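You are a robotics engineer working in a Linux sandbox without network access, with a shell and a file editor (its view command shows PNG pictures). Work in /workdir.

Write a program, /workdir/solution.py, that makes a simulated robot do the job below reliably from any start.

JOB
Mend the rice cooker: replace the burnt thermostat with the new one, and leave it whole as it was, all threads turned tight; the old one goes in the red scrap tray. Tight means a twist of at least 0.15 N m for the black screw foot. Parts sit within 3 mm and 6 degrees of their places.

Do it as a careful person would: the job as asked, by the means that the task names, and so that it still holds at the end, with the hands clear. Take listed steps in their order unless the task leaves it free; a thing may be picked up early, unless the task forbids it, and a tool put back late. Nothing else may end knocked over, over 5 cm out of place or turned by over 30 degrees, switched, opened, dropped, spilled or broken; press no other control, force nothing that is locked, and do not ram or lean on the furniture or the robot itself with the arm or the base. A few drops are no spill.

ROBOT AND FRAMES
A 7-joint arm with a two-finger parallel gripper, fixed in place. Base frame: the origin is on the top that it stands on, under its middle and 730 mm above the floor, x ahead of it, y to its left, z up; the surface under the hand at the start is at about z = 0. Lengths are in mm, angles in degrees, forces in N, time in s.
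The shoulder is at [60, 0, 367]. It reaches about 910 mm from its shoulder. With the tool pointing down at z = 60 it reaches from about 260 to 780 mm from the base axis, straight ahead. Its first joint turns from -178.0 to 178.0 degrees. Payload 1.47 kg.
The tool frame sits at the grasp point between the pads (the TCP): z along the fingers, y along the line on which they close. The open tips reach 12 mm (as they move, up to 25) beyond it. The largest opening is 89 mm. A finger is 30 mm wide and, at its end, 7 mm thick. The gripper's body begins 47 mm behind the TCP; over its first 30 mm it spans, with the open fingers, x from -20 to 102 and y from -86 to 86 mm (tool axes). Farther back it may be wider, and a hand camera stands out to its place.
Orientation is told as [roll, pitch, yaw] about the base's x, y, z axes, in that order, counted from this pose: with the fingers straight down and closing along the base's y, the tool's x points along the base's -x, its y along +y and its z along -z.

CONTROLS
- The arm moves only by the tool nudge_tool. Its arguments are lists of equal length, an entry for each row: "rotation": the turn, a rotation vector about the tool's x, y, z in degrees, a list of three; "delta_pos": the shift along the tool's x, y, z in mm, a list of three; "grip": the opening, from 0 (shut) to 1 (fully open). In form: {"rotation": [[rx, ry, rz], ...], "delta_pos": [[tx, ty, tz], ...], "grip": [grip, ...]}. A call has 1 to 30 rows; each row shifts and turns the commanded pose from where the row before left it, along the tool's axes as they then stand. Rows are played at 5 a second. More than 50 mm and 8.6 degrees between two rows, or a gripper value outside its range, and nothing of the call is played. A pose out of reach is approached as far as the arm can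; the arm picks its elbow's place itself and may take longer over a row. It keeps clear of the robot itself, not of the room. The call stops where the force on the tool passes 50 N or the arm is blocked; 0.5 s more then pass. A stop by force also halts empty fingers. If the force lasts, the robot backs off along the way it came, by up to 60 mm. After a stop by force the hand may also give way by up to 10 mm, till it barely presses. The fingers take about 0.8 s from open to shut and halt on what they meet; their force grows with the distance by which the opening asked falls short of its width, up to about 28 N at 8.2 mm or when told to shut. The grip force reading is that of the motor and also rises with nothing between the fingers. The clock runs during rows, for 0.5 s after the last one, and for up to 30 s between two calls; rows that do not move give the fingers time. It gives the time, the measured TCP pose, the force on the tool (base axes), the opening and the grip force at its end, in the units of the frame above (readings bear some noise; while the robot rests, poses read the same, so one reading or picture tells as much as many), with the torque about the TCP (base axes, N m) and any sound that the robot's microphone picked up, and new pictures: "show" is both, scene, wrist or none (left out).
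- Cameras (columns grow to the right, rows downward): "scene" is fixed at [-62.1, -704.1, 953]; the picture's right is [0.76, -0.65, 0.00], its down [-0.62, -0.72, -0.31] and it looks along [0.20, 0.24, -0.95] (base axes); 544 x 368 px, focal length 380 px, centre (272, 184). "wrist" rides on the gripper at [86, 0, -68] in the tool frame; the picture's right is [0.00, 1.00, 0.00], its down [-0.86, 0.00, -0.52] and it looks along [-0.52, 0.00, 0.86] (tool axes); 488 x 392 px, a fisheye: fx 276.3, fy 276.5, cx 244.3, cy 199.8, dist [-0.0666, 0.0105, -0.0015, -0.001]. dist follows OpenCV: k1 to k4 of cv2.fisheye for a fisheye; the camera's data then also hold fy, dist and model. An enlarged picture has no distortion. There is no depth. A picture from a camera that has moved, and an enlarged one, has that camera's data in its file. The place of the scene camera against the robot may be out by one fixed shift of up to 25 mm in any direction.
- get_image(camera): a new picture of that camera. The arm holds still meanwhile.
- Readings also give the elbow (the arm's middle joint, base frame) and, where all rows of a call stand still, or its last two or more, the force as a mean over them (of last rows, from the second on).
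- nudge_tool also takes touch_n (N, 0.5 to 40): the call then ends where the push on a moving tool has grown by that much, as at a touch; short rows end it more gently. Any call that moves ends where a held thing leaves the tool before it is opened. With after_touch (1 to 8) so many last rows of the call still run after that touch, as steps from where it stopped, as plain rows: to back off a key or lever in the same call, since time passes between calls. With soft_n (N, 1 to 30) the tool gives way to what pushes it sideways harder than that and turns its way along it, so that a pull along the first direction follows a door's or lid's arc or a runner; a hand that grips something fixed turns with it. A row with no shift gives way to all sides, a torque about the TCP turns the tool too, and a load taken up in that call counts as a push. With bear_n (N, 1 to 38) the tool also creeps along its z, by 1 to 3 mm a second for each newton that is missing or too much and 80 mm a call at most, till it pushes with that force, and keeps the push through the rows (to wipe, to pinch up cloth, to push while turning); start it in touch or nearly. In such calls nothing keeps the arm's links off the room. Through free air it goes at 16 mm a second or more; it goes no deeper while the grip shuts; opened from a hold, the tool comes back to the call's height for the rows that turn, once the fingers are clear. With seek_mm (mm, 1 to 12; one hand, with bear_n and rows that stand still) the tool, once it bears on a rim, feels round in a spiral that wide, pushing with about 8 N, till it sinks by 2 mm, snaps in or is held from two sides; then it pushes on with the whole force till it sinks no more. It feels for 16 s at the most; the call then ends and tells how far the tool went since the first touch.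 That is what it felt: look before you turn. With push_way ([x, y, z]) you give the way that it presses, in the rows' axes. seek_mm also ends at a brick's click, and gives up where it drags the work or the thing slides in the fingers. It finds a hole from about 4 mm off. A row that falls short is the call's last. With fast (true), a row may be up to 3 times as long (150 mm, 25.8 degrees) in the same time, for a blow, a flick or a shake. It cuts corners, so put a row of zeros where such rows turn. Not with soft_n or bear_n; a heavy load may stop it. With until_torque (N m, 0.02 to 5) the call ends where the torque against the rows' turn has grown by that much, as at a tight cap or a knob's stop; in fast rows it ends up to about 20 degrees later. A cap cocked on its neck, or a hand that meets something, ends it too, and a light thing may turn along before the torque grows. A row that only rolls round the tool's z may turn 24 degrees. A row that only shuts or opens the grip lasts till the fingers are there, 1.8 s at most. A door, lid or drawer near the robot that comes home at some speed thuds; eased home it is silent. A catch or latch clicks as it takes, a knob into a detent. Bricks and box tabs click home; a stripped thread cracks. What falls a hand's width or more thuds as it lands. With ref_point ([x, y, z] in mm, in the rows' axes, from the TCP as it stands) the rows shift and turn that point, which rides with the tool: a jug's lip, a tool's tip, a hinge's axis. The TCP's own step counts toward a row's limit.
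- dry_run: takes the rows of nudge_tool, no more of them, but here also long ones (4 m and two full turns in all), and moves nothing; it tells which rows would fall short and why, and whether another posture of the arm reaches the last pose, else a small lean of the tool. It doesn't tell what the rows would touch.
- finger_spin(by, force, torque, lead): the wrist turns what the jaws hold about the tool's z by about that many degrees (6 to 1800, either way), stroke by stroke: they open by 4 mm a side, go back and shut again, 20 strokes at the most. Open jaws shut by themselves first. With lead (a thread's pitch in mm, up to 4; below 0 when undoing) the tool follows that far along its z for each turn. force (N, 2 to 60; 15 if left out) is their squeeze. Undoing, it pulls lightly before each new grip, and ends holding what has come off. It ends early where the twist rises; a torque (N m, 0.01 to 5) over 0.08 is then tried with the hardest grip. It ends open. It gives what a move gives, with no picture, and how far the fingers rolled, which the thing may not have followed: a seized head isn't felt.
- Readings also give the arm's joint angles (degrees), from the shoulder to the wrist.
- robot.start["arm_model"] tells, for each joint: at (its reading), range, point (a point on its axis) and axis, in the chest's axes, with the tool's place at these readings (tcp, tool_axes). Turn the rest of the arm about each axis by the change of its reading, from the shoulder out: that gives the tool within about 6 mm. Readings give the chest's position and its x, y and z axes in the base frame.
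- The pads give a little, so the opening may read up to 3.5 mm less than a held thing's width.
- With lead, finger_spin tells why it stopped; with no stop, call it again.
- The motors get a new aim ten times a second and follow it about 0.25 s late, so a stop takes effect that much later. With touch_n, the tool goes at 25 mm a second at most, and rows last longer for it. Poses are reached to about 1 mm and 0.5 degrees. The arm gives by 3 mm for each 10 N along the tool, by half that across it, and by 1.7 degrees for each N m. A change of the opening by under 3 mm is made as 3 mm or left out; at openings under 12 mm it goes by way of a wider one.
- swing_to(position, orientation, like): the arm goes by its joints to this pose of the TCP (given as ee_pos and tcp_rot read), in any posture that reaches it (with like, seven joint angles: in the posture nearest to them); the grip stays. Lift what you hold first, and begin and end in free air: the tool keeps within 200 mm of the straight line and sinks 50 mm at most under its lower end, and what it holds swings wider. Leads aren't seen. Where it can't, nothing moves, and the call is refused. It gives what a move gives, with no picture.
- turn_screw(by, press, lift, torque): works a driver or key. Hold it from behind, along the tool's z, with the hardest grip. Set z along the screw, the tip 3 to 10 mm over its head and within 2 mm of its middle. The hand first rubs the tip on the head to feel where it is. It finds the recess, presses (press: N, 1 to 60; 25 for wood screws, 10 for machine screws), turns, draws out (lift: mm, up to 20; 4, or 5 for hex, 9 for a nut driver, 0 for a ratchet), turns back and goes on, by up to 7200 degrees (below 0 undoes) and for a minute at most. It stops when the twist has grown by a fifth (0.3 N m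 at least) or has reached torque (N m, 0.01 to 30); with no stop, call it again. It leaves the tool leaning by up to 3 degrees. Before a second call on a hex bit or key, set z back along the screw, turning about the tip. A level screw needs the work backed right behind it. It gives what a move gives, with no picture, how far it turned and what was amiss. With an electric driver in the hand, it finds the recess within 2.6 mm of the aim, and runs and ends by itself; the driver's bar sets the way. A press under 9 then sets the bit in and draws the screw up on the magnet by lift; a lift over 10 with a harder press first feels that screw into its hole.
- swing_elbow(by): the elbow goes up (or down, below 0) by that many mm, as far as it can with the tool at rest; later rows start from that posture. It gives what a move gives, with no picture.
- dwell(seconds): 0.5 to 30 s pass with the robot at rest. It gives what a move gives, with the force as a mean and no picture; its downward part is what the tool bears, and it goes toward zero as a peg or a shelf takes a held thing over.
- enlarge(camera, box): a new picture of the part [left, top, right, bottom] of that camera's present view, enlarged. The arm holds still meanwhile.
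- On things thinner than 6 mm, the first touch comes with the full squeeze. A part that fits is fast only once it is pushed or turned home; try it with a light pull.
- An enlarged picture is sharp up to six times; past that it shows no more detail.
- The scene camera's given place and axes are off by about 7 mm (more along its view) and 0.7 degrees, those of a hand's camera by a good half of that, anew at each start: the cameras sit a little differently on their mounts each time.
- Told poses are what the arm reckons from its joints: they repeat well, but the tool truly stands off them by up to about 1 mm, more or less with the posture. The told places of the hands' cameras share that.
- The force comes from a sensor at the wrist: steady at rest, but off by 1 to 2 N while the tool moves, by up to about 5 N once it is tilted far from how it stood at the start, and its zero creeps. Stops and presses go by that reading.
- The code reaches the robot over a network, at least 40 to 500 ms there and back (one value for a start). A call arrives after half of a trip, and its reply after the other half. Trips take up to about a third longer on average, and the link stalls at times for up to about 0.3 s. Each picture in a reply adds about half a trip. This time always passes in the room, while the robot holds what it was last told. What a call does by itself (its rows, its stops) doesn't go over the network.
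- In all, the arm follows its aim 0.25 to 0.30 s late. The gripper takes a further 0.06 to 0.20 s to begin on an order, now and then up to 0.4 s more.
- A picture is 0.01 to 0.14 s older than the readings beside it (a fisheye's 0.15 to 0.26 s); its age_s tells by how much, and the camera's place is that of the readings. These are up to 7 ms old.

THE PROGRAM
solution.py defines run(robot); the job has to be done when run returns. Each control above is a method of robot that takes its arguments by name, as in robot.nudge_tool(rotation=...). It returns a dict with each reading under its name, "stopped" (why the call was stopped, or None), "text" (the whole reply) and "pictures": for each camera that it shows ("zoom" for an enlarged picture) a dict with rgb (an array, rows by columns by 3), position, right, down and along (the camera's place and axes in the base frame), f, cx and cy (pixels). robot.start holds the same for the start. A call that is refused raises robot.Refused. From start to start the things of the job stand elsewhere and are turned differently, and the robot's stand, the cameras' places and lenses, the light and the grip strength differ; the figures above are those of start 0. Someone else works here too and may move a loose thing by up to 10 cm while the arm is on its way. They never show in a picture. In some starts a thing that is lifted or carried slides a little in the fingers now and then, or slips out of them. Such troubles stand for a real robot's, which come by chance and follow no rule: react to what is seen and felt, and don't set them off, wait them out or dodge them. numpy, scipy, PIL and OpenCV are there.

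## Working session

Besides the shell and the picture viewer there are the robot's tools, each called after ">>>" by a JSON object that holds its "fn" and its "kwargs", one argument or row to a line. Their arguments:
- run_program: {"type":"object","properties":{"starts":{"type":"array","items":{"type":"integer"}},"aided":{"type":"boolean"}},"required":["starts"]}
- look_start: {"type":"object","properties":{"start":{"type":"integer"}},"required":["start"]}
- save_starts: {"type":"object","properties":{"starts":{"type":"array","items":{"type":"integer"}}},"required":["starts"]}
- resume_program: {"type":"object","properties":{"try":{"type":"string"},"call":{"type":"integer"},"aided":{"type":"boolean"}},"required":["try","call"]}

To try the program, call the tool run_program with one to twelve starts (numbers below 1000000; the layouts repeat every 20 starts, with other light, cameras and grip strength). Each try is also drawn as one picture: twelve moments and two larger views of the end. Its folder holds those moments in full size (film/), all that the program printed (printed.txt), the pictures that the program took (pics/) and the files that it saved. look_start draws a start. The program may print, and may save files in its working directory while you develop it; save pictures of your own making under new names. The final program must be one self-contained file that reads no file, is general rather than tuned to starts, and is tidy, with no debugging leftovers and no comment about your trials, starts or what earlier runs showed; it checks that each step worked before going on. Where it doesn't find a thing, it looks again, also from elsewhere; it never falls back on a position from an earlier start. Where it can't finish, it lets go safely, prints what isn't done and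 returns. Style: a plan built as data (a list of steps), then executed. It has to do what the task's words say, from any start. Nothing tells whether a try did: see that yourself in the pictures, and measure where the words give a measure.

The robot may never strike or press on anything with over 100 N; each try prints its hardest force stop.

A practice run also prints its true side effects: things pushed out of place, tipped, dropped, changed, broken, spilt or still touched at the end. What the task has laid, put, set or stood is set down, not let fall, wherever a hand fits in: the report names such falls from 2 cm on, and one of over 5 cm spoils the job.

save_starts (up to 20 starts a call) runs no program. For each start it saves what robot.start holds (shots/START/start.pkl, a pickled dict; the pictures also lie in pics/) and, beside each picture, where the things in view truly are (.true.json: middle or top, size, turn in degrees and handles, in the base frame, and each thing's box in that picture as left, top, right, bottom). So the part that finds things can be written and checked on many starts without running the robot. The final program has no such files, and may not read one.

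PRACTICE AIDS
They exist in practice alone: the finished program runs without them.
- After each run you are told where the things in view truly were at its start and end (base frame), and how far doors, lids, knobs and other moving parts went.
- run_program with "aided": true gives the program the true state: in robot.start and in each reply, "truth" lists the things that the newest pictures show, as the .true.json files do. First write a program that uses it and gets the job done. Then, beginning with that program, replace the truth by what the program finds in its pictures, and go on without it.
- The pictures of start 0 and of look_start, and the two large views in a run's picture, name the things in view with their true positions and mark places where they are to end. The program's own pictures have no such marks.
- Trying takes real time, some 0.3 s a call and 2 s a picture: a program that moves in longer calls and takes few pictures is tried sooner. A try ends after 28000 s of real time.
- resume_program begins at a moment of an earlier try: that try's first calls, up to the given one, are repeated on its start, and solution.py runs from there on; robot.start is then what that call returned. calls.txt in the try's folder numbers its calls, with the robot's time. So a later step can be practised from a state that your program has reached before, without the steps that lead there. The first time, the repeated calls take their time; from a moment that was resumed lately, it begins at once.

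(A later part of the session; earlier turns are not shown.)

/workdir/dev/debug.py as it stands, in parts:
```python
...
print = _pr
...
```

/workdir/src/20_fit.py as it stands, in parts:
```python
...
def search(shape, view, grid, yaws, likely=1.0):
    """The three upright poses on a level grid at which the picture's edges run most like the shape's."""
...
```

```bash
cd /workdir; ls runs/012_start0 | head; sed -n '1,200p' runs/012_start0/log.txt | cut -c1-190 | awk 'NR>=28 && NR<=100'
```

```text
calls.txt
film
film.png
fits.pkl
log.txt
pics
printed.txt
solution.py
 > take_off ['foot 1']
   #23 nudge n6 t33 p[277.7 -380.6 189.8] r[0.0 -0.1 9.6] F[0.6 -0.1 -0.4] Tz0.02 w88.7 g0.1 j3 -15 j7 108   
   #24 enlarge [109, 0, 431, 321]
  COOKER [217.78 -381.24 89.00] yaw 0.5 lean 0.0 shares [0.99, 0.14]
   #25 enlarge [203, 155, 300, 252]
  SEE in_cooker foot #25 share 0.82 red 0.04 ok [277.58 -380.76 112.31] yaw 0.5 lean 0.0 TRUE [277.0, -380.0, 121.0] z0 112.0 yaw -90.0 tilt 0
 > pick ['foot 1']
   #26 nudge n1 t35 p[277.7 -380.6 189.9] r[0.0 -0.1 9.6] F[0.4 0.1 0.0] Tz0.01 w37.6 g0.1 j3 -15 j7 108   
   #27 nudge n5 t36 p[277.6 -380.7 189.9] r[0.0 -0.2 -23.2] F[0.3 0.2 -0.3] Tz0.01 w37.6 g0.1 j3 -18 j7 140   
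   #28 nudge n3 t38 p[277.8 -381.1 158.5] r[0.0 -0.2 -23.0] F[0.1 0.0 0.2] Tz0.02 w37.6 g0.1 j3 -17 j7 138   
   #29 nudge n5 t39 p[278.2 -381.0 139.5] r[0.1 -0.2 -23.0] F[0.1 0.3 0.0] Tz0.01 w37.6 g0.1 j3 -17 j7 137 {'touch_n': 3.0}  
   #30 nudge n1 t41 p[278.3 -380.7 139.8] r[0.1 -0.2 -23.4] F[0.6 1.4 0.4] Tz-0.03 w26.8 g27.4 j3 -17 j7 137   
   #31 nudge n12 t44 p[277.5 -381.3 140.5] r[0.0 -0.1 -102.8] F[-1.9 3.4 1.4] Tz0.0 w26.8 g27.3 j3 23 j7 -130   
   #32 nudge n2 t45 p[277.5 -381.3 140.4] r[0.0 -0.1 -102.7] F[-1.7 2.8 1.0] Tz0.01 w26.8 g27.4 j3 23 j7 -130   
   #33 nudge n3 t46 p[277.5 -381.3 140.5] r[-0.1 -0.1 -103.0] F[1.6 -2.1 -8.1] Tz0.02 w26.8 g26.9 j3 23 j7 -129   
   #34 nudge n1 t47 p[277.5 -381.3 140.5] r[-0.1 -0.1 -103.0] F[-0.3 1.2 -0.8] Tz0.03 w26.8 g27.5 j3 23 j7 -129   
   #35 nudge n1 t48 p[277.5 -381.3 140.5] r[-0.1 -0.1 -103.0] F[0.1 0.4 -0.2] Tz0.01 w37.6 g0.1 j3 23 j7 -129   
   #36 nudge n12 t51 p[277.7 -381.0 140.5] r[0.0 -0.1 -15.4] F[0.3 0.2 -0.7] Tz0.0 w37.6 g0.0 j3 -15 j7 130   
   #37 nudge n1 t52 p[278.2 -380.6 141.4] r[0.0 -0.1 -15.4] F[0.4 1.6 0.4] Tz-0.01 w26.4 g28.0 j3 -15 j7 130   
   #38 nudge n12 t56 p[277.5 -380.9 142.3] r[0.2 0.0 -102.2] F[-0.6 3.0 1.2] Tz-0.02 w26.4 g27.9 j3 24 j7 -130   
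   #39 nudge n2 t56 p[277.5 -380.9 142.3] r[0.3 0.1 -102.1] F[-1.0 3.5 2.0] Tz0.02 w26.4 g28.0 j3 24 j7 -130   
   #40 nudge n3 t58 p[277.5 -380.9 142.3] r[0.3 0.1 -102.3] F[2.0 -1.8 -7.2] Tz0.01 w26.4 g27.9 j3 24 j7 -130   
   #41 nudge n1 t59 p[277.5 -380.9 142.3] r[0.3 0.1 -102.3] F[0.2 0.7 -2.8] Tz0.03 w26.4 g28.3 j3 24 j7 -130   
   #42 nudge n1 t60 p[277.6 -381.0 143.4] r[-0.1 0.3 -102.3] F[-0.0 0.3 -1.1] Tz0.01 w37.6 g0.1 j3 24 j7 -130   
   #43 nudge n12 t63 p[278.8 -381.1 142.9] r[0.0 -0.1 -15.7] F[0.4 0.4 -0.1] Tz0.0 w37.6 g0.0 j3 -13 j7 131   
   #44 nudge n1 t64 p[278.8 -380.6 142.9] r[0.1 0.0 -15.6] F[0.6 2.0 0.6] Tz-0.02 w26.8 g27.8 j3 -13 j7 131   
   #45 nudge n12 t67 p[277.5 -381.1 143.8] r[0.0 0.0 -101.4] F[-0.1 -0.3 -2.4] Tz0.01 w26.8 g27.8 j3 25 j7 -131   
   #46 nudge n2 t68 p[277.5 -381.1 143.8] r[0.0 0.0 -101.5] F[0.3 -0.3 -2.5] Tz0.03 w26.8 g27.8 j3 25 j7 -131   
   #47 nudge n3 t70 p[277.5 -381.1 143.8] r[0.0 -0.1 -101.5] F[1.4 -2.4 -7.3] Tz0.04 w26.8 g27.6 j3 25 j7 -131   
   #48 nudge n1 t71 p[277.5 -381.1 143.8] r[0.0 -0.1 -101.5] F[0.3 -0.5 -2.8] Tz0.04 w26.8 g27.8 j3 24 j7 -131   
   #49 nudge n1 t72 p[277.5 -381.3 144.7] r[0.0 -0.1 -101.5] F[-0.0 0.1 -1.0] Tz0.01 w38.0 g0.0 j3 25 j7 -131   
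   #50 nudge n12 t75 p[278.3 -381.1 145.3] r[-0.2 0.1 -15.5] F[0.0 0.2 -0.3] Tz0.01 w38.0 g0.1 j3 -15 j7 131   
   #51 nudge n1 t76 p[278.5 -380.6 145.1] r[-0.1 0.2 -15.3] F[0.3 1.0 0.0] Tz0.04 w27.2 g27.9 j3 -15 j7 131   
   #52 nudge n12 t79 p[277.6 -380.9 146.0] r[0.0 0.1 -101.3] F[0.3 0.5 -0.4] Tz0.01 w27.2 g27.6 j3 22 j7 -132   
   #53 nudge n2 t80 p[277.7 -380.9 146.0] r[-0.2 0.1 -101.5] F[0.3 0.1 0.1] Tz0.02 w27.2 g27.8 j3 22 j7 -132   
   #54 nudge n3 t82 p[277.7 -380.9 146.0] r[-0.3 0.1 -101.5] F[1.6 -2.5 -4.7] Tz0.02 w27.2 g28.2 j3 22 j7 -132   
   #55 nudge n1 t82 p[277.7 -380.9 146.0] r[-0.3 0.1 -101.5] F[1.7 -2.6 -4.6] Tz0.02 w27.2 g27.3 j3 22 j7 -132   
   #56 nudge n1 t84 p[277.7 -380.9 145.9] r[-0.4 0.1 -101.5] F[-0.1 -0.1 0.1] Tz0.0 w38.0 g0.1 j3 22 j7 -132   
   #57 nudge n12 t87 p[278.1 -381.0 147.6] r[0.1 -0.1 -16.2] F[0.0 0.2 -0.1] Tz0.0 w38.0 g0.0 j3 -17 j7 131   
   #58 nudge n1 t89 p[278.3 -380.7 147.6] r[0.2 -0.1 -16.0] F[0.3 1.1 0.3] Tz0.03 w27.6 g28.4 j3 -17 j7 131   
   #59 nudge n12 t92 p[277.8 -381.0 148.2] r[0.0 -0.1 -102.2] F[-2.1 2.2 -0.4] Tz-0.01 w27.6 g28.5 j3 20 j7 -132   
   #60 nudge n2 t93 p[277.8 -381.0 148.2] r[0.1 0.0 -102.2] F[-2.2 2.1 -0.3] Tz0.02 w27.6 g27.8 j3 20 j7 -132   
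   #61 nudge n3 t94 p[277.7 -380.9 148.2] r[0.1 -0.1 -102.4] F[0.5 -1.5 -6.6] Tz0.03 w27.6 g27.9 j3 20 j7 -132   
   #62 nudge n1 t95 p[277.8 -380.9 148.2] r[0.0 -0.1 -102.4] F[0.2 -0.2 -5.0] Tz0.03 w27.6 g28.1 j3 20 j7 -132   
   #63 nudge n1 t97 p[277.8 -381.0 148.2] r[0.0 -0.1 -102.4] F[-0.2 0.5 -0.2] Tz0.01 w38.4 g0.1 j3 20 j7 -132   
   #64 nudge n12 t100 p[278.3 -381.4 149.8] r[0.2 0.0 -17.4] F[0.0 -0.1 0.0] Tz0.02 w38.4 g0.1 j3 -17 j7 132   
   #65 nudge n1 t101 p[278.7 -380.5 150.9] r[0.2 -0.1 -17.3] F[0.1 2.1 1.8] Tz0.01 w26.8 g27.6 j3 -17 j7 132   
   #66 nudge n12 t104 p[277.6 -381.2 152.1] r[-0.1 -0.2 -102.3] F[-0.2 1.6 2.4] Tz-0.02 w26.8 g27.7 j3 19 j7 -132   
   #67 nudge n2 t106 p[277.6 -381.2 152.1] r[-0.1 -0.2 -102.3] F[-0.3 1.7 2.6] Tz0.0 w26.8 g27.8 j3 19 j7 -132   
   #68 nudge n3 t107 p[277.6 -381.2 152.1] r[-0.1 -0.2 -102.3] F[1.0 -1.4 -5.1] Tz0.02 w26.8 g27.9 j3 19 j7 -132   
   #69 nudge n1 t108 p[277.6 -381.2 152.1] r[-0.1 -0.2 -102.3] F[0.6 -0.8 -6.0] Tz0.02 w26.8 g27.8 j3 19 j7 -132   
   #70 nudge n1 t109 p[277.6 -381.3 152.1] r[-0.1 -0.2 -102.3] F[-0.1 0.5 0.1] Tz0.01 w37.6 g0.1 j3 19 j7 -132   
   #71 nudge n12 t112 p[277.7 -381.4 154.6] r[0.1 0.2 -17.9] F[0.0 0.4 0.2] Tz0.0 w37.6 g0.1 j3 -16 j7 133   
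   #72 nudge n1 t114 p[278.1 -380.6 154.4] r[0.2 0.3 -17.2] F[0.4 1.8 0.7] Tz0.02 w26.8 g28.0 j3 -16 j7 133   
   #73 nudge n12 t116 p[277.5 -380.7 155.1] r[0.1 0.0 -101.6] F[-2.2 2.9 1.2] Tz-0.01 w26.8 g28.1 j3 19 j7 -134   
   #74 nudge n2 t118 p[277.5 -380.7 155.1] r[0.1 0.1 -101.6] F[-2.1 2.8 1.1] Tz-0.01 w26.8 g27.9 j3 19 j7 -134   
   #75 nudge n3 t119 p[277.5 -380.7 155.1] r[0.1 0.1 -101.9] F[-1.5 0.4 -7.2] Tz0.04 w26.8 g28.0 j3 19 j7 -134   
   #76 nudge n1 t120 p[277.5 -380.7 155.1] r[0.1 0.1 -101.9] F[-2.3 1.0 -8.0] Tz0.04 w26.8 g28.0 j3 19 j7 -133   
   #77 nudge n1 t122 p[277.8 -381.0 155.5] r[0.1 0.0 -101.9] F[-0.6 0.9 -0.6] Tz0.01 w37.6 g0.1 j3 19 j7 -133   
   #78 nudge n12 t125 p[277.4 -381.1 157.7] r[0.1 0.0 -18.4] F[0.0 0.2 0.4] Tz0.0 w37.6 g0.0 j3 -15 j7 134   
   #79 nudge n1 t127 p[278.1 -380.7 160.0] r[0.2 0.0 -18.1] F[-0.3 2.4 4.3] Tz0.0 w20.7 g15.6 j3 -15 j7 134   
   #80 nudge n3 t128 p[278.1 -380.7 160.0] r[0.2 0.0 -18.1] F[-0.3 3.3 5.6] Tz0.02 w20.7 g15.3 j3 -15 j7 134   
!! take_off foot 1: the fingers didn't close on it
 > recover []
   #81 nudge n1 t129 p[278.0 -381.1 162.9] r[0.2 -0.1 -18.1] F[-0.2 0.4 0.2] Tz0.01 w21.3 g0.2 j3 -15 j7 134  stopped in row 1: the held thing left the tool; the commande 
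   #82 nudge n1 t130 p[278.1 -381.1 162.9] r[0.2 -0.1 -18.1] F[-0.3 0.3 0.2] Tz0.0 w30.0 g0.0 j3 -15 j7 134   
   #83 nudge n1 t131 p[277.8 -380.3 180.2] r[0.1 -0.1 -18.1] F[-0.2 0.4 -0.2] Tz0.01 w30.0 g0.0 j3 -16 j7 135   
 > take_off ['foot 1']
   #84 nudge n1 t132 p[277.6 -381.2 190.3] r[0.1 -0.1 -18.1] F[0.0 -0.2 -0.2] Tz0.01 w30.4 g0.0 j3 -16 j7 135   
   #85 nudge n6 t134 p[277.5 -380.9 189.9] r[0.2 -0.1 9.8] F[0.2 0.2 0.1] Tz0.0 w30.4 g0.0 j3 -14 j7 108   
   #86 enlarge [109, 0, 431, 321]
  COOKER [217.91 -381.29 89.00] yaw 0.5 lean 0.0 shares [0.98, 0.13]
   #87 enlarge [203, 155, 299, 252]
```

```bash
cd /workdir && cat > dev/lg.py <<'E'
import sys,re
f,pat,b,a=sys.argv[1],sys.argv[2],int(sys.argv[3]),int(sys.argv[4]); k=int(sys.argv[5]) if len(sys.argv)>5 else 0
L=open(f'/workdir/runs/{f}/log.txt').read().split('\n')
idx=[i for i,l in enumerate(L) if re.search(pat,l)]
i=idx[k]
for l in L[max(0,i-b):i+a+1]:
    l=l.replace('stopped in row','STOP').replace('the force on the tool changed by as much as','touch').replace("{'touch_n': 3.0}",'T').replace(' nudge ',' ')
    print(re.sub(r' +',' ',l)[:190])
E
python dev/lg.py 012_start0 'nothing to stand' 14 1; echo; python dev/lg.py 012_start0 'meets no seat' 13 0; echo;  python dev/lg.py 012_start0 'slipped' 12 14
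```

```text
 #307 n7 t482 p[-32.7 -379.3 199.2] r[0.0 0.1 59.8] F[0.1 -0.3 -0.9] Tz0.01 w39.5 g27.5 j3 -32 j7 19 
 #308 n5 t483 p[-31.8 -379.3 83.7] r[-0.1 -0.2 59.9] F[0.3 -0.2 -1.7] Tz0.01 w39.5 g27.8 j3 -20 j7 2 
 #309 enlarge [102, 91, 403, 392]
 HOLD shell #309 share 0.94 hold [0.49 0.07 49.05] change [-0.14 0.07 0.12] rot [0.1 -0.0 0.1] world [-31.95 -379.59 34.65] yaw -30.1 lean 0.2 TRUE [-32.0, -379.0, 53.0] z0 35.0 yaw -121.0 t
 #310 n2 t485 p[-31.8 -379.4 83.8] r[-0.1 -0.2 59.9] F[0.3 0.4 -1.2] Tz0.01 w39.5 g27.6 j3 -20 j7 2 
 #311 n7 t487 p[-31.1 -380.0 53.1] r[-0.1 -0.2 59.9] F[0.2 0.2 -0.7] Tz0.01 w39.5 g28.1 j3 -14 j7 -2 T 
 #312 n9 t489 p[-31.7 -380.2 49.1] r[-0.2 -0.2 59.9] F[0.0 0.3 0.5] Tz0.01 w39.5 g27.9 j3 -14 j7 -2 T STOP 6: the force on the tool changed by as much a 
 #313 n3 t490 p[-31.7 -380.3 49.1] r[-0.1 -0.2 59.9] F[0.1 0.0 0.1] Tz0.03 w39.5 g28.2 j3 -14 j7 -2 
 #314 n6 t491 p[-31.7 -380.3 49.1] r[-0.2 -0.2 59.9] F[0.0 0.1 0.1] Tz-0.01 w39.5 g28.5 j3 -14 j7 -2 T STOP 2: the force on the tool changed by as much a 
 #315 n3 t492 p[-31.6 -380.3 49.1] r[-0.2 -0.2 59.9] F[0.1 0.1 -0.0] Tz0.01 w39.5 g28.3 j3 -14 j7 -2 
 #316 n6 t493 p[-31.6 -380.3 49.1] r[-0.2 -0.2 59.9] F[0.1 0.6 0.9] Tz0.05 w39.5 g27.7 j3 -14 j7 -2 T STOP 2: the force on the tool changed by as much a 
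 #317 n3 t494 p[-31.6 -380.4 49.1] r[-0.2 -0.2 59.9] F[0.0 0.2 0.2] Tz-0.01 w39.5 g28.1 j3 -14 j7 -2 
 #318 n6 t496 p[-31.6 -380.4 49.1] r[-0.2 -0.2 59.9] F[0.0 0.2 -0.4] Tz0.01 w39.5 g28.1 j3 -14 j7 -2 T STOP 2: the force on the tool changed by as much a 
 #319 n3 t497 p[-31.6 -380.6 49.0] r[-0.2 -0.2 59.9] F[0.1 0.1 -0.1] Tz0.02 w39.5 g27.8 j3 -14 j7 -2 
!! take_off shell: it meets nothing to stand on
 > recover []

 #495 n4 t724 p[217.4 -381.0 128.1] r[-0.1 -0.2 110.8] F[0.3 -0.1 -0.9] Tz0.0 w39.5 g27.9 j3 -11 j7 -2 
 #496 enlarge [185, 193, 321, 329]
 HOLD new #496 share 0.91 hold [-0.10 0.06 35.04] change [0.01 0.06 0.44] rot [-0.1 0.3 -0.3] world [217.32 -380.79 93.06] yaw 0.9 lean 0.3 TRUE [217.0, -380.0, 107.0] z0 94.0 yaw -90.0 tilt
 > insert ['new thermostat']
 #497 n2 t725 p[217.5 -381.0 109.0] r[-0.1 -0.2 110.8] F[0.4 0.5 -0.6] Tz0.01 w39.5 g27.9 j3 -10 j7 -3 
 #498 n10 t728 p[218.1 -381.3 98.8] r[-0.1 -0.2 110.8] F[0.2 0.3 0.2] Tz0.0 w39.5 g27.7 j3 -10 j7 -4 T STOP 10: the force on the tool changed by as much 
 #499 n3 t729 p[218.2 -381.3 98.8] r[-0.1 -0.2 110.8] F[0.3 0.2 0.1] Tz0.01 w39.5 g27.7 j3 -10 j7 -4 
 #500 n3 t730 p[217.9 -381.1 98.8] r[0.0 -0.1 110.8] F[0.2 0.7 0.4] Tz0.01 w39.5 g27.1 j3 -10 j7 -4 T STOP 2: the force on the tool changed by as much a 
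 #501 n3 t731 p[218.1 -381.2 98.8] r[0.0 -0.1 110.3] F[0.5 0.5 -0.0] Tz0.0 w39.5 g27.7 j3 -10 j7 -3 
 #502 n3 t732 p[217.9 -381.2 98.8] r[0.0 -0.1 110.3] F[-0.1 0.4 0.2] Tz0.0 w39.5 g28.1 j3 -10 j7 -3 T STOP 2: the force on the tool changed by as much a 
 #503 n3 t734 p[218.1 -381.3 98.8] r[0.0 -0.1 110.3] F[-0.0 0.5 0.0] Tz0.0 w39.5 g27.7 j3 -10 j7 -3 
 #504 n3 t734 p[218.1 -381.3 98.8] r[0.0 -0.1 110.3] F[0.0 0.5 0.0] Tz0.0 w39.5 g27.7 j3 -10 j7 -3 T STOP 2: the force on the tool changed by as much a 
 #505 n3 t736 p[218.1 -381.3 98.8] r[0.0 -0.1 110.3] F[-0.0 0.5 0.0] Tz0.0 w39.5 g28.0 j3 -10 j7 -3 
!! put_in new thermostat: it meets no seat

 SEE sight new #460 share 0.90 red -0.03 ok [86.18 -630.52 0.00] yaw 50.5 lean 0.0 TRUE [85.0, -630.0, 14.0] z0 0.0 yaw -40.0 tilt 0
 > pick ['new thermostat']
 #461 n1 t681 p[86.2 -630.8 93.7] r[-0.1 -0.1 150.3] F[0.4 0.3 0.1] Tz0.01 w50.7 g0.1 j3 -13 j7 -66 
 #462 n3 t682 p[86.1 -629.4 52.0] r[-0.3 -0.2 160.5] F[0.5 0.5 0.0] Tz0.01 w50.7 g0.0 j3 -11 j7 -75 
 #463 n2 t683 p[86.1 -631.2 52.1] r[-0.2 -0.2 160.5] F[0.2 0.3 -0.1] Tz0.01 w50.7 g0.0 j3 -11 j7 -75 
 #464 n2 t684 p[86.4 -630.1 52.5] r[0.4 0.1 160.5] F[0.3 0.0 0.2] Tz0.01 w50.7 g0.2 j3 -10 j7 -75 
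 #465 n2 t685 p[85.5 -630.9 52.5] r[-0.1 0.3 160.5] F[0.2 0.0 0.0] Tz0.01 w50.7 g0.0 j3 -10 j7 -76 
 #466 n2 t686 p[86.2 -630.2 52.6] r[-0.2 -0.2 160.5] F[0.2 0.2 -0.3] Tz0.0 w50.7 g0.2 j3 -11 j7 -75 
 #467 n5 t688 p[86.4 -630.1 34.2] r[-0.2 -0.2 160.5] F[0.2 0.1 -0.2] Tz0.0 w50.7 g0.1 j3 -10 j7 -75 T 
 #468 n1 t689 p[86.4 -630.1 34.4] r[-0.2 -0.2 160.5] F[0.2 0.2 -0.0] Tz0.0 w39.5 g28.0 j3 -10 j7 -75 
 #469 n4 t691 p[86.9 -629.7 182.4] r[0.0 -0.1 160.5] F[0.1 -0.1 -0.2] Tz0.01 w27.6 g0.0 j3 -13 j7 -74 STOP 4: the held thing left the tool; the commande 
 #470 n4 t692 p[87.0 -629.9 182.7] r[0.0 -0.1 160.5] F[0.5 -0.2 -0.1] Tz0.01 w27.6 g0.2 j3 -13 j7 -74 
!! put_in new thermostat: it slipped out of the fingers
 > recover []
 #471 n1 t693 p[87.0 -629.9 182.7] r[0.0 -0.1 160.5] F[0.6 -0.2 -0.1] Tz0.01 w27.6 g0.1 j3 -13 j7 -74 
 #472 n1 t694 p[87.0 -629.9 182.6] r[0.0 -0.1 160.5] F[0.6 -0.2 -0.2] Tz0.01 w36.9 g0.1 j3 -13 j7 -74 
 #473 n1 t695 p[87.2 -629.9 183.7] r[0.1 -0.1 160.5] F[0.6 0.2 -0.2] Tz0.0 w36.9 g0.1 j3 -13 j7 -74 
 > put_in ['new thermostat']
 #474 n1 t696 p[87.1 -629.6 189.9] r[0.1 -0.1 160.5] F[0.2 0.2 -0.1] Tz0.01 w36.9 g0.1 j3 -13 j7 -74 
 #475 n11 t699 p[218.2 -380.7 190.1] r[0.1 0.0 90.5] F[0.3 0.4 -0.0] Tz0.01 w36.9 g0.0 j3 -22 j7 21 
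 #476 enlarge [109, 45, 394, 330]
 COOKER [217.71 -380.86 89.00] yaw 0.5 lean 0.0 shares [0.07, 0.86]
 #477 enlarge [203, 122, 298, 217]
 SEE in_cooker new #477 share 0.28 red 0.07 NO [217.72 -380.85 63.82] yaw 160.2 lean 0.3 TRUE [45.0, -624.0, 14.0] z0 0.0 yaw -42.0 tilt 0
 SEATED False [-247.82 133.01 -64.00] yaw -40.0 lean 0.0
 #478 n1 t701 p[218.1 -380.9 190.0] r[0.1 0.0 90.5] F[0.3 -0.1 -0.0] Tz0.01 w50.7 g0.0 j3 -22 j7 21 
 #479 n8 t703 p[87.5 -629.3 180.0] r[-0.2 -0.4 70.5] F[0.1 0.6 0.3] Tz0.01 w50.7 g0.0 j3 -25 j7 10 
```

```bash
cd /workdir; ls; ls dev runs | head -80; wc -l src/*; cat src/00_head.py src/30_arm.py
```

```text
dev
pics
runs
shots
solution.py
src
start0
dev:
base.py
build.sh
debug.py
e1.py
e2.py
lg.py
lib.py
mont.py
sv.py
t_cooker.py

runs:
002_start0
003_start0
004_start0
005_start0
006_start0
007_start0
008_start0
009_start0
010_start0
011_start0
011_start1
011_start11
011_start12
011_start13
011_start14
011_start15
011_start17
011_start18
011_start2
011_start3
011_start8
012_start0
012_start11
012_start15
012_start2
   63 src/00_head.py
  145 src/10_view.py
  194 src/20_fit.py
   84 src/25_shapes.py
  244 src/30_arm.py
   48 src/40_bench.py
  603 src/50_job.py
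 1381 total
"""Replaces the burnt thermostat of an upturned rice cooker. Lengths are in mm, angles in degrees, forces in N.

The hand camera is first calibrated on the vent slots of the base shell. Every part is then found by fitting its
edges to a fresh picture, set down by touch, and looked at again before the next step of PLAN begins.
"""
import itertools
import math
from collections import namedtuple
from dataclasses import dataclass, replace

import cv2
import numpy as np
from scipy import ndimage
from scipy.optimize import least_squares
from scipy.spatial.transform import Rotation

PLAN = [
    ("survey", "bench"),
    ("take_off", "foot 1"),
    ("take_off", "foot 2"),
    ("take_off", "foot 3"),
    ("take_off", "shell"),
    ("take_off", "bridge"),
    ("take_off", "spring"),
    ("scrap", "burnt thermostat"),
    ("put_in", "new thermostat"),
    ("put_in", "spring"),
    ("clip_on", "bridge"),
    ("put_in", "shell"),
    ("screw_on", "foot 1"),
    ("screw_on", "foot 2"),
    ("screw_on", "foot 3"),
    ("scrap", "burnt thermostat"),
]
ATTEMPTS = 7

# The robot.
SHOULDER = np.array([60.0, 0.0, 367.0])
ARM_LENGTH = 632.0      # shoulder to wrist, short of a full stretch
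WRIST_OFFSET = 76.0     # from the wrist's bend to the tool's axis
WRIST_TO_TCP = 247.0
NEAREST = 215.0         # least distance of the TCP from the first joint's axis
STAND_HALF_WIDTH = 170.0
ROLL_RANGE = 155.0
STROKE_END = 143.0      # wrist roll at either end of a screwing stroke
FULL_OPENING = 88.7
FISHEYE_RADIUS = 262
MOUNT_PLAY = np.array([4, 4, 4, 0.5, 0.5, 0.5])
TRAVEL_HEIGHT = 180.0
SURVEY_HEIGHT = 330.0

# The cooker, upside down in its cradle, and the tray.
THERMOSTAT_SEAT = 64.0
SPRING_SEAT = 86.0
BRIDGE_SEAT = 99.0
SHELL_SEAT = 89.0
FOOT_SEAT = 112.0
STUD_TOP = 122.0
STUD_CIRCLE = 60.0
CLEAR_OF_COOKER = 150.0
THREAD_PITCH = 1.0
TIGHT = 0.27            # N m
TRAY_FLOOR = 4.0


# ---------------------------------------------------------------- the arm


class Trouble(Exception):
    """A step went wrong in a way that another attempt may mend."""


Stance = namedtuple("Stance", "place face tilt", defaults=[0.0])


def attitude(face, tilt=0.0):
    """Tool axes with the camera side toward `face` and the fingers leaning `tilt` that way."""
    return turn("z", face) @ turn("y", -tilt) @ np.diag([1.0, -1.0, -1.0])


def face_and_tilt(axes):
    return math.degrees(math.atan2(axes[0, 1], -axes[1, 1])), math.degrees(math.asin(axes[2, 0]))


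def tool_pose(reading):
    axes = Rotation.from_euler("xyz", reading["tcp_rot"], degrees=True).as_matrix()
    return Pose(reading["ee_pos"], axes @ attitude(180))


def bearing(point):
    return math.degrees(math.atan2(point[1] - SHOULDER[1], point[0] - SHOULDER[0]))


def wrist_roll(stance):
    return wrap(bearing(stance.place) - stance.face)


def fingertip(opening):
    """How far the tips reach past the TCP; the finger links swing them forward as they shut."""
    return math.sqrt(55.0 ** 2 - (opening / 2 - 8.9) ** 2) - 30.0


def reachable(stance):
    """Whether the arm gets there with some stretch and some wrist roll to spare."""
    along = attitude(stance.face, stance.tilt)[:, 2]
    to_shoulder = SHOULDER - (stance.place - WRIST_TO_TCP * along)
    ahead = to_shoulder @ along
    aside = np.linalg.norm(to_shoulder - ahead * along) - WRIST_OFFSET
    return (math.hypot(ahead, aside) < ARM_LENGTH and apart(stance.place, SHOULDER) > NEAREST
            and abs(wrist_roll(stance)) < ROLL_RANGE)


def hand_boxes(opening):
    """The fingers, their links and the gripper's body as boxes (low, high) in the tool frame."""
    inner, tip = opening / 2 - 0.8, fingertip(opening)
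    side = [([-16.5, inner, tip - 16], [16.5, inner + 9.5, tip + 1]),
            ([-16.5, inner, tip - 42], [16.5, inner + 16, tip - 12]),
            ([-19, inner, tip - 62], [19, inner + 34, tip - 36]),
            ([-20, inner - 20, -75], [20, inner + 42, tip - 56])]
    mirrored = [([low[0], -high[1], low[2]], [high[0], -low[1], high[2]]) for low, high in side]
    return side + mirrored + [([-25, -56, -100], [33, 56, -47])]


def hand_points(opening):
    """Points on the underside of everything from the fingertips up to the wrist."""
    camera, wrist, socket = ([33, -20, -100], [104, 20, -47]), ([-42, -52, -200], [42, 52, -77]), ([-72, -22, -150], [-42, 22, -77])
    boxes = hand_boxes(opening) + [camera, wrist, socket]
    return np.array([(x, y, high[2]) for low, high in boxes
                     for x in np.linspace(low[0], high[0], 4) for y in np.linspace(low[1], high[1], 4)])


def corners(low, high):
    return np.array(list(itertools.product(*zip(low, high))), float)


class Arm:
    """Moves the tool between base-frame poses and watches what it holds."""

    def __init__(self, robot):
        self.robot = robot
        self.now = robot.start
        self.aim = self.tool
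        self.opening = FULL_OPENING
        self.held = None
        self.heard = ""
        self.mount = np.zeros(6)

    @property
    def tool(self):
        return tool_pose(self.now)

    @property
    def stance(self):
        return Stance(self.aim.place, *face_and_tilt(self.aim.axes))

    @property
    def roll(self):
        return self.now["joint angles"][6]

    @property
    def push(self):
        """The upward force on the tool."""
        return self.now.get("mean force", self.now["ft_force"])[2]

    def grips(self, width):
        return self.now["gripper_force"] > 6 and -4.5 < self.now["grip_width"] - width < 2.5

    def play(self, poses, **options):
        """Runs through the poses, a row each. Returns why it ended early, or None."""
        for first in range(0, len(poses), 30):
            chunk = poses[first:first + 30]
            rows = [before.inverse() @ after for before, after in zip([self.aim] + chunk, chunk)]
            self.now = self.robot.nudge_tool(
                rotation=[Rotation.from_matrix(row.axes).as_rotvec(degrees=True).round(5).tolist() for row in rows],
                delta_pos=[row.place.round(5).tolist() for row in rows],
                grip=[min(1.0, self.opening / FULL_OPENING)] * len(rows), **options)
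            self.heard += " ".join(text for text in self.now["text"].splitlines() if text.startswith("heard"))
            ended = self.now["stopped"] or ("out of reach" if "out of reach" in self.now["text"] else None)
            self.aim = self.tool if ended else chunk[-1]
            if self.held and not self.grips(self.held):
                width, self.held = self.held, None
                self.rest(4)
                if not self.grips(width):
                    raise Trouble("it slipped out of the fingers")
                self.held = width
            if ended:
                return ended
        return None

    def rest(self, rows=2):
        self.play([self.aim] * rows)

    def path(self, goal, pace):
        """Poses along the straight way there, bent round the robot's own column."""
        start = self.stance
        level = bearing(start.place) - self.roll
        face0 = level + wrap(start.face - level)
        swing = bearing(start.place) + wrap(bearing(goal.place) - bearing(start.place))
        face1 = swing + wrap(goal.face - swing)
        askew = Rotation.from_matrix(attitude(face0, start.tilt).T @ self.aim.axes).as_rotvec()
        fine = np.linspace(start.place, goal.place, 61)
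        out = fine[:, :2] - SHOULDER[:2]
        radius = np.linalg.norm(out, axis=1)
        least = min(NEAREST + 40, radius[0], radius[-1])
        fine[:, :2] = SHOULDER[:2] + out * (np.maximum(radius, least) / radius)[:, None]
        run = np.concatenate([[0], np.cumsum(np.linalg.norm(np.diff(fine, axis=0), axis=1) + 1e-9)])
        swept = math.hypot(face1 - face0, goal.tilt - start.tilt) + math.degrees(np.linalg.norm(askew))
        rows = max(1, math.ceil(run[-1] / pace), math.ceil(swept / 8))
        return [Pose([np.interp(k * run[-1], run, fine[:, i]) for i in range(3)],
                     attitude(face0 + k * (face1 - face0), start.tilt + k * (goal.tilt - start.tilt))
                     @ Rotation.from_rotvec(askew * (1 - k)).as_matrix()) for k in np.arange(1, rows + 1) / rows]

    def go(self, goal, pace=40.0, wait=0):
        """A move through free air."""
        poses = self.path(goal, pace)
        ended = self.play(poses + poses[-1:] * wait)
        if ended:
            raise Trouble(f"the arm didn't get there ({ended})")

    def settle(self, goal):
        """Goes there and works off what the joints' play leaves over."""
        self.go(goal, pace=25.0, wait=1)
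        for _ in range(4):
            tool = self.tool
            skew = Rotation.from_matrix(tool.axes.T @ attitude(goal.face, goal.tilt)).magnitude()
            if apart(tool.place, goal.place) < 0.45 and abs(tool.place[2] - goal.place[2]) < 1 and skew < 0.009:
                break
            self.aim = tool
            self.go(goal, wait=1)

    def rise(self, z):
        if self.aim.place[2] < z - 1:
            self.go(self.stance._replace(place=at(self.aim.place, z)))

    def travel(self, goal, height=TRAVEL_HEIGHT):
        """Up, across and down."""
        height = max(height, goal.place[2])
        self.rise(height)
        if height > goal.place[2]:
            self.go(goal._replace(place=at(goal.place, height)))
        self.go(goal, wait=2)

    def shift(self, by, pace=40.0, wait=0, **options):
        rows = max(1, math.ceil(np.linalg.norm(by) / pace))
        poses = [self.aim.moved(np.array(by) * k / rows) for k in range(1, rows + 1)]
        return self.play(poses + poses[-1:] * wait, **options)

    def lower(self, z, pace=1.5):
        """Sinks toward that height; tells whether it touched something on the way."""
        free = self.push
        for _ in range(4):
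            if self.aim.place[2] < z + 0.2:
                break
            if self.shift([0, 0, z - self.aim.place[2]], pace, touch_n=3.0):
                self.shift([0, 0, -0.7], wait=2)
            if self.push - free > 1.2:
                return True
        return False

    def unload(self):
        """Takes the push off the tool where it stands."""
        self.shift([0, 0, self.tool.place[2] - self.aim.place[2]])

    def spin(self, degrees, sink=0.0, **options):
        """Rolls about the fingers' axis; positive is clockwise seen from above."""
        rows = max(1, math.ceil(abs(degrees) / 23.9))
        return self.play([Pose(self.aim.place - [0, 0, sink * k], self.aim.axes @ turn("z", degrees * k))
                          for k in np.arange(1, rows + 1) / rows], **options)

    def jaws(self, opening):
        self.held, self.opening = None, opening
        self.rest(1)

    def clasp(self, width):
        """Shuts the fingers on a part of that width."""
        self.jaws(max(0.0, width - 12))
        if not self.grips(width):
            self.rest(3)
        if not self.grips(width):
            raise Trouble("the fingers didn't close on it")
        self.held = width

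    def lift_elbow(self):
        """Brings the elbow back over the arm's plane, where wrist rolls have swung it out."""
        if abs(self.now["joint angles"][2]) > 20:
            self.now = self.robot.swing_elbow(by=200)
            self.aim = self.tool

    def wrist_lens(self):
        data = self.robot.start["pictures"]["wrist"]
        since = self.tool @ tool_pose(self.robot.start).inverse()
        moved = {key: since.axes @ data[key] for key in ("right", "down", "along")}
        return Lens({**data, **moved, "position": since.carry(data["position"])}, data["rgb"].shape[1::-1], self.mount)

    def view(self, picture):
        return View(picture, self.mount, [self.tool.carry(corners(*box)) for box in hand_boxes(self.now["grip_width"])])

    def look(self):
        return self.view(self.robot.get_image(camera="wrist")["pictures"]["wrist"])

    def look_at(self, point, radius):
        """An enlarged picture of what lies within that radius of the point."""
        lens = self.wrist_lens()
        half = float(np.clip(radius * lens.pixels_per_mm(point), 42, 170))
        middle = np.clip(lens.project(point), half, lens.size - half)
        box = [int(v) for v in (*(middle - half), *(middle + half))]
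        return self.view(self.robot.enlarge(camera="wrist", box=box)["pictures"]["zoom"])
```

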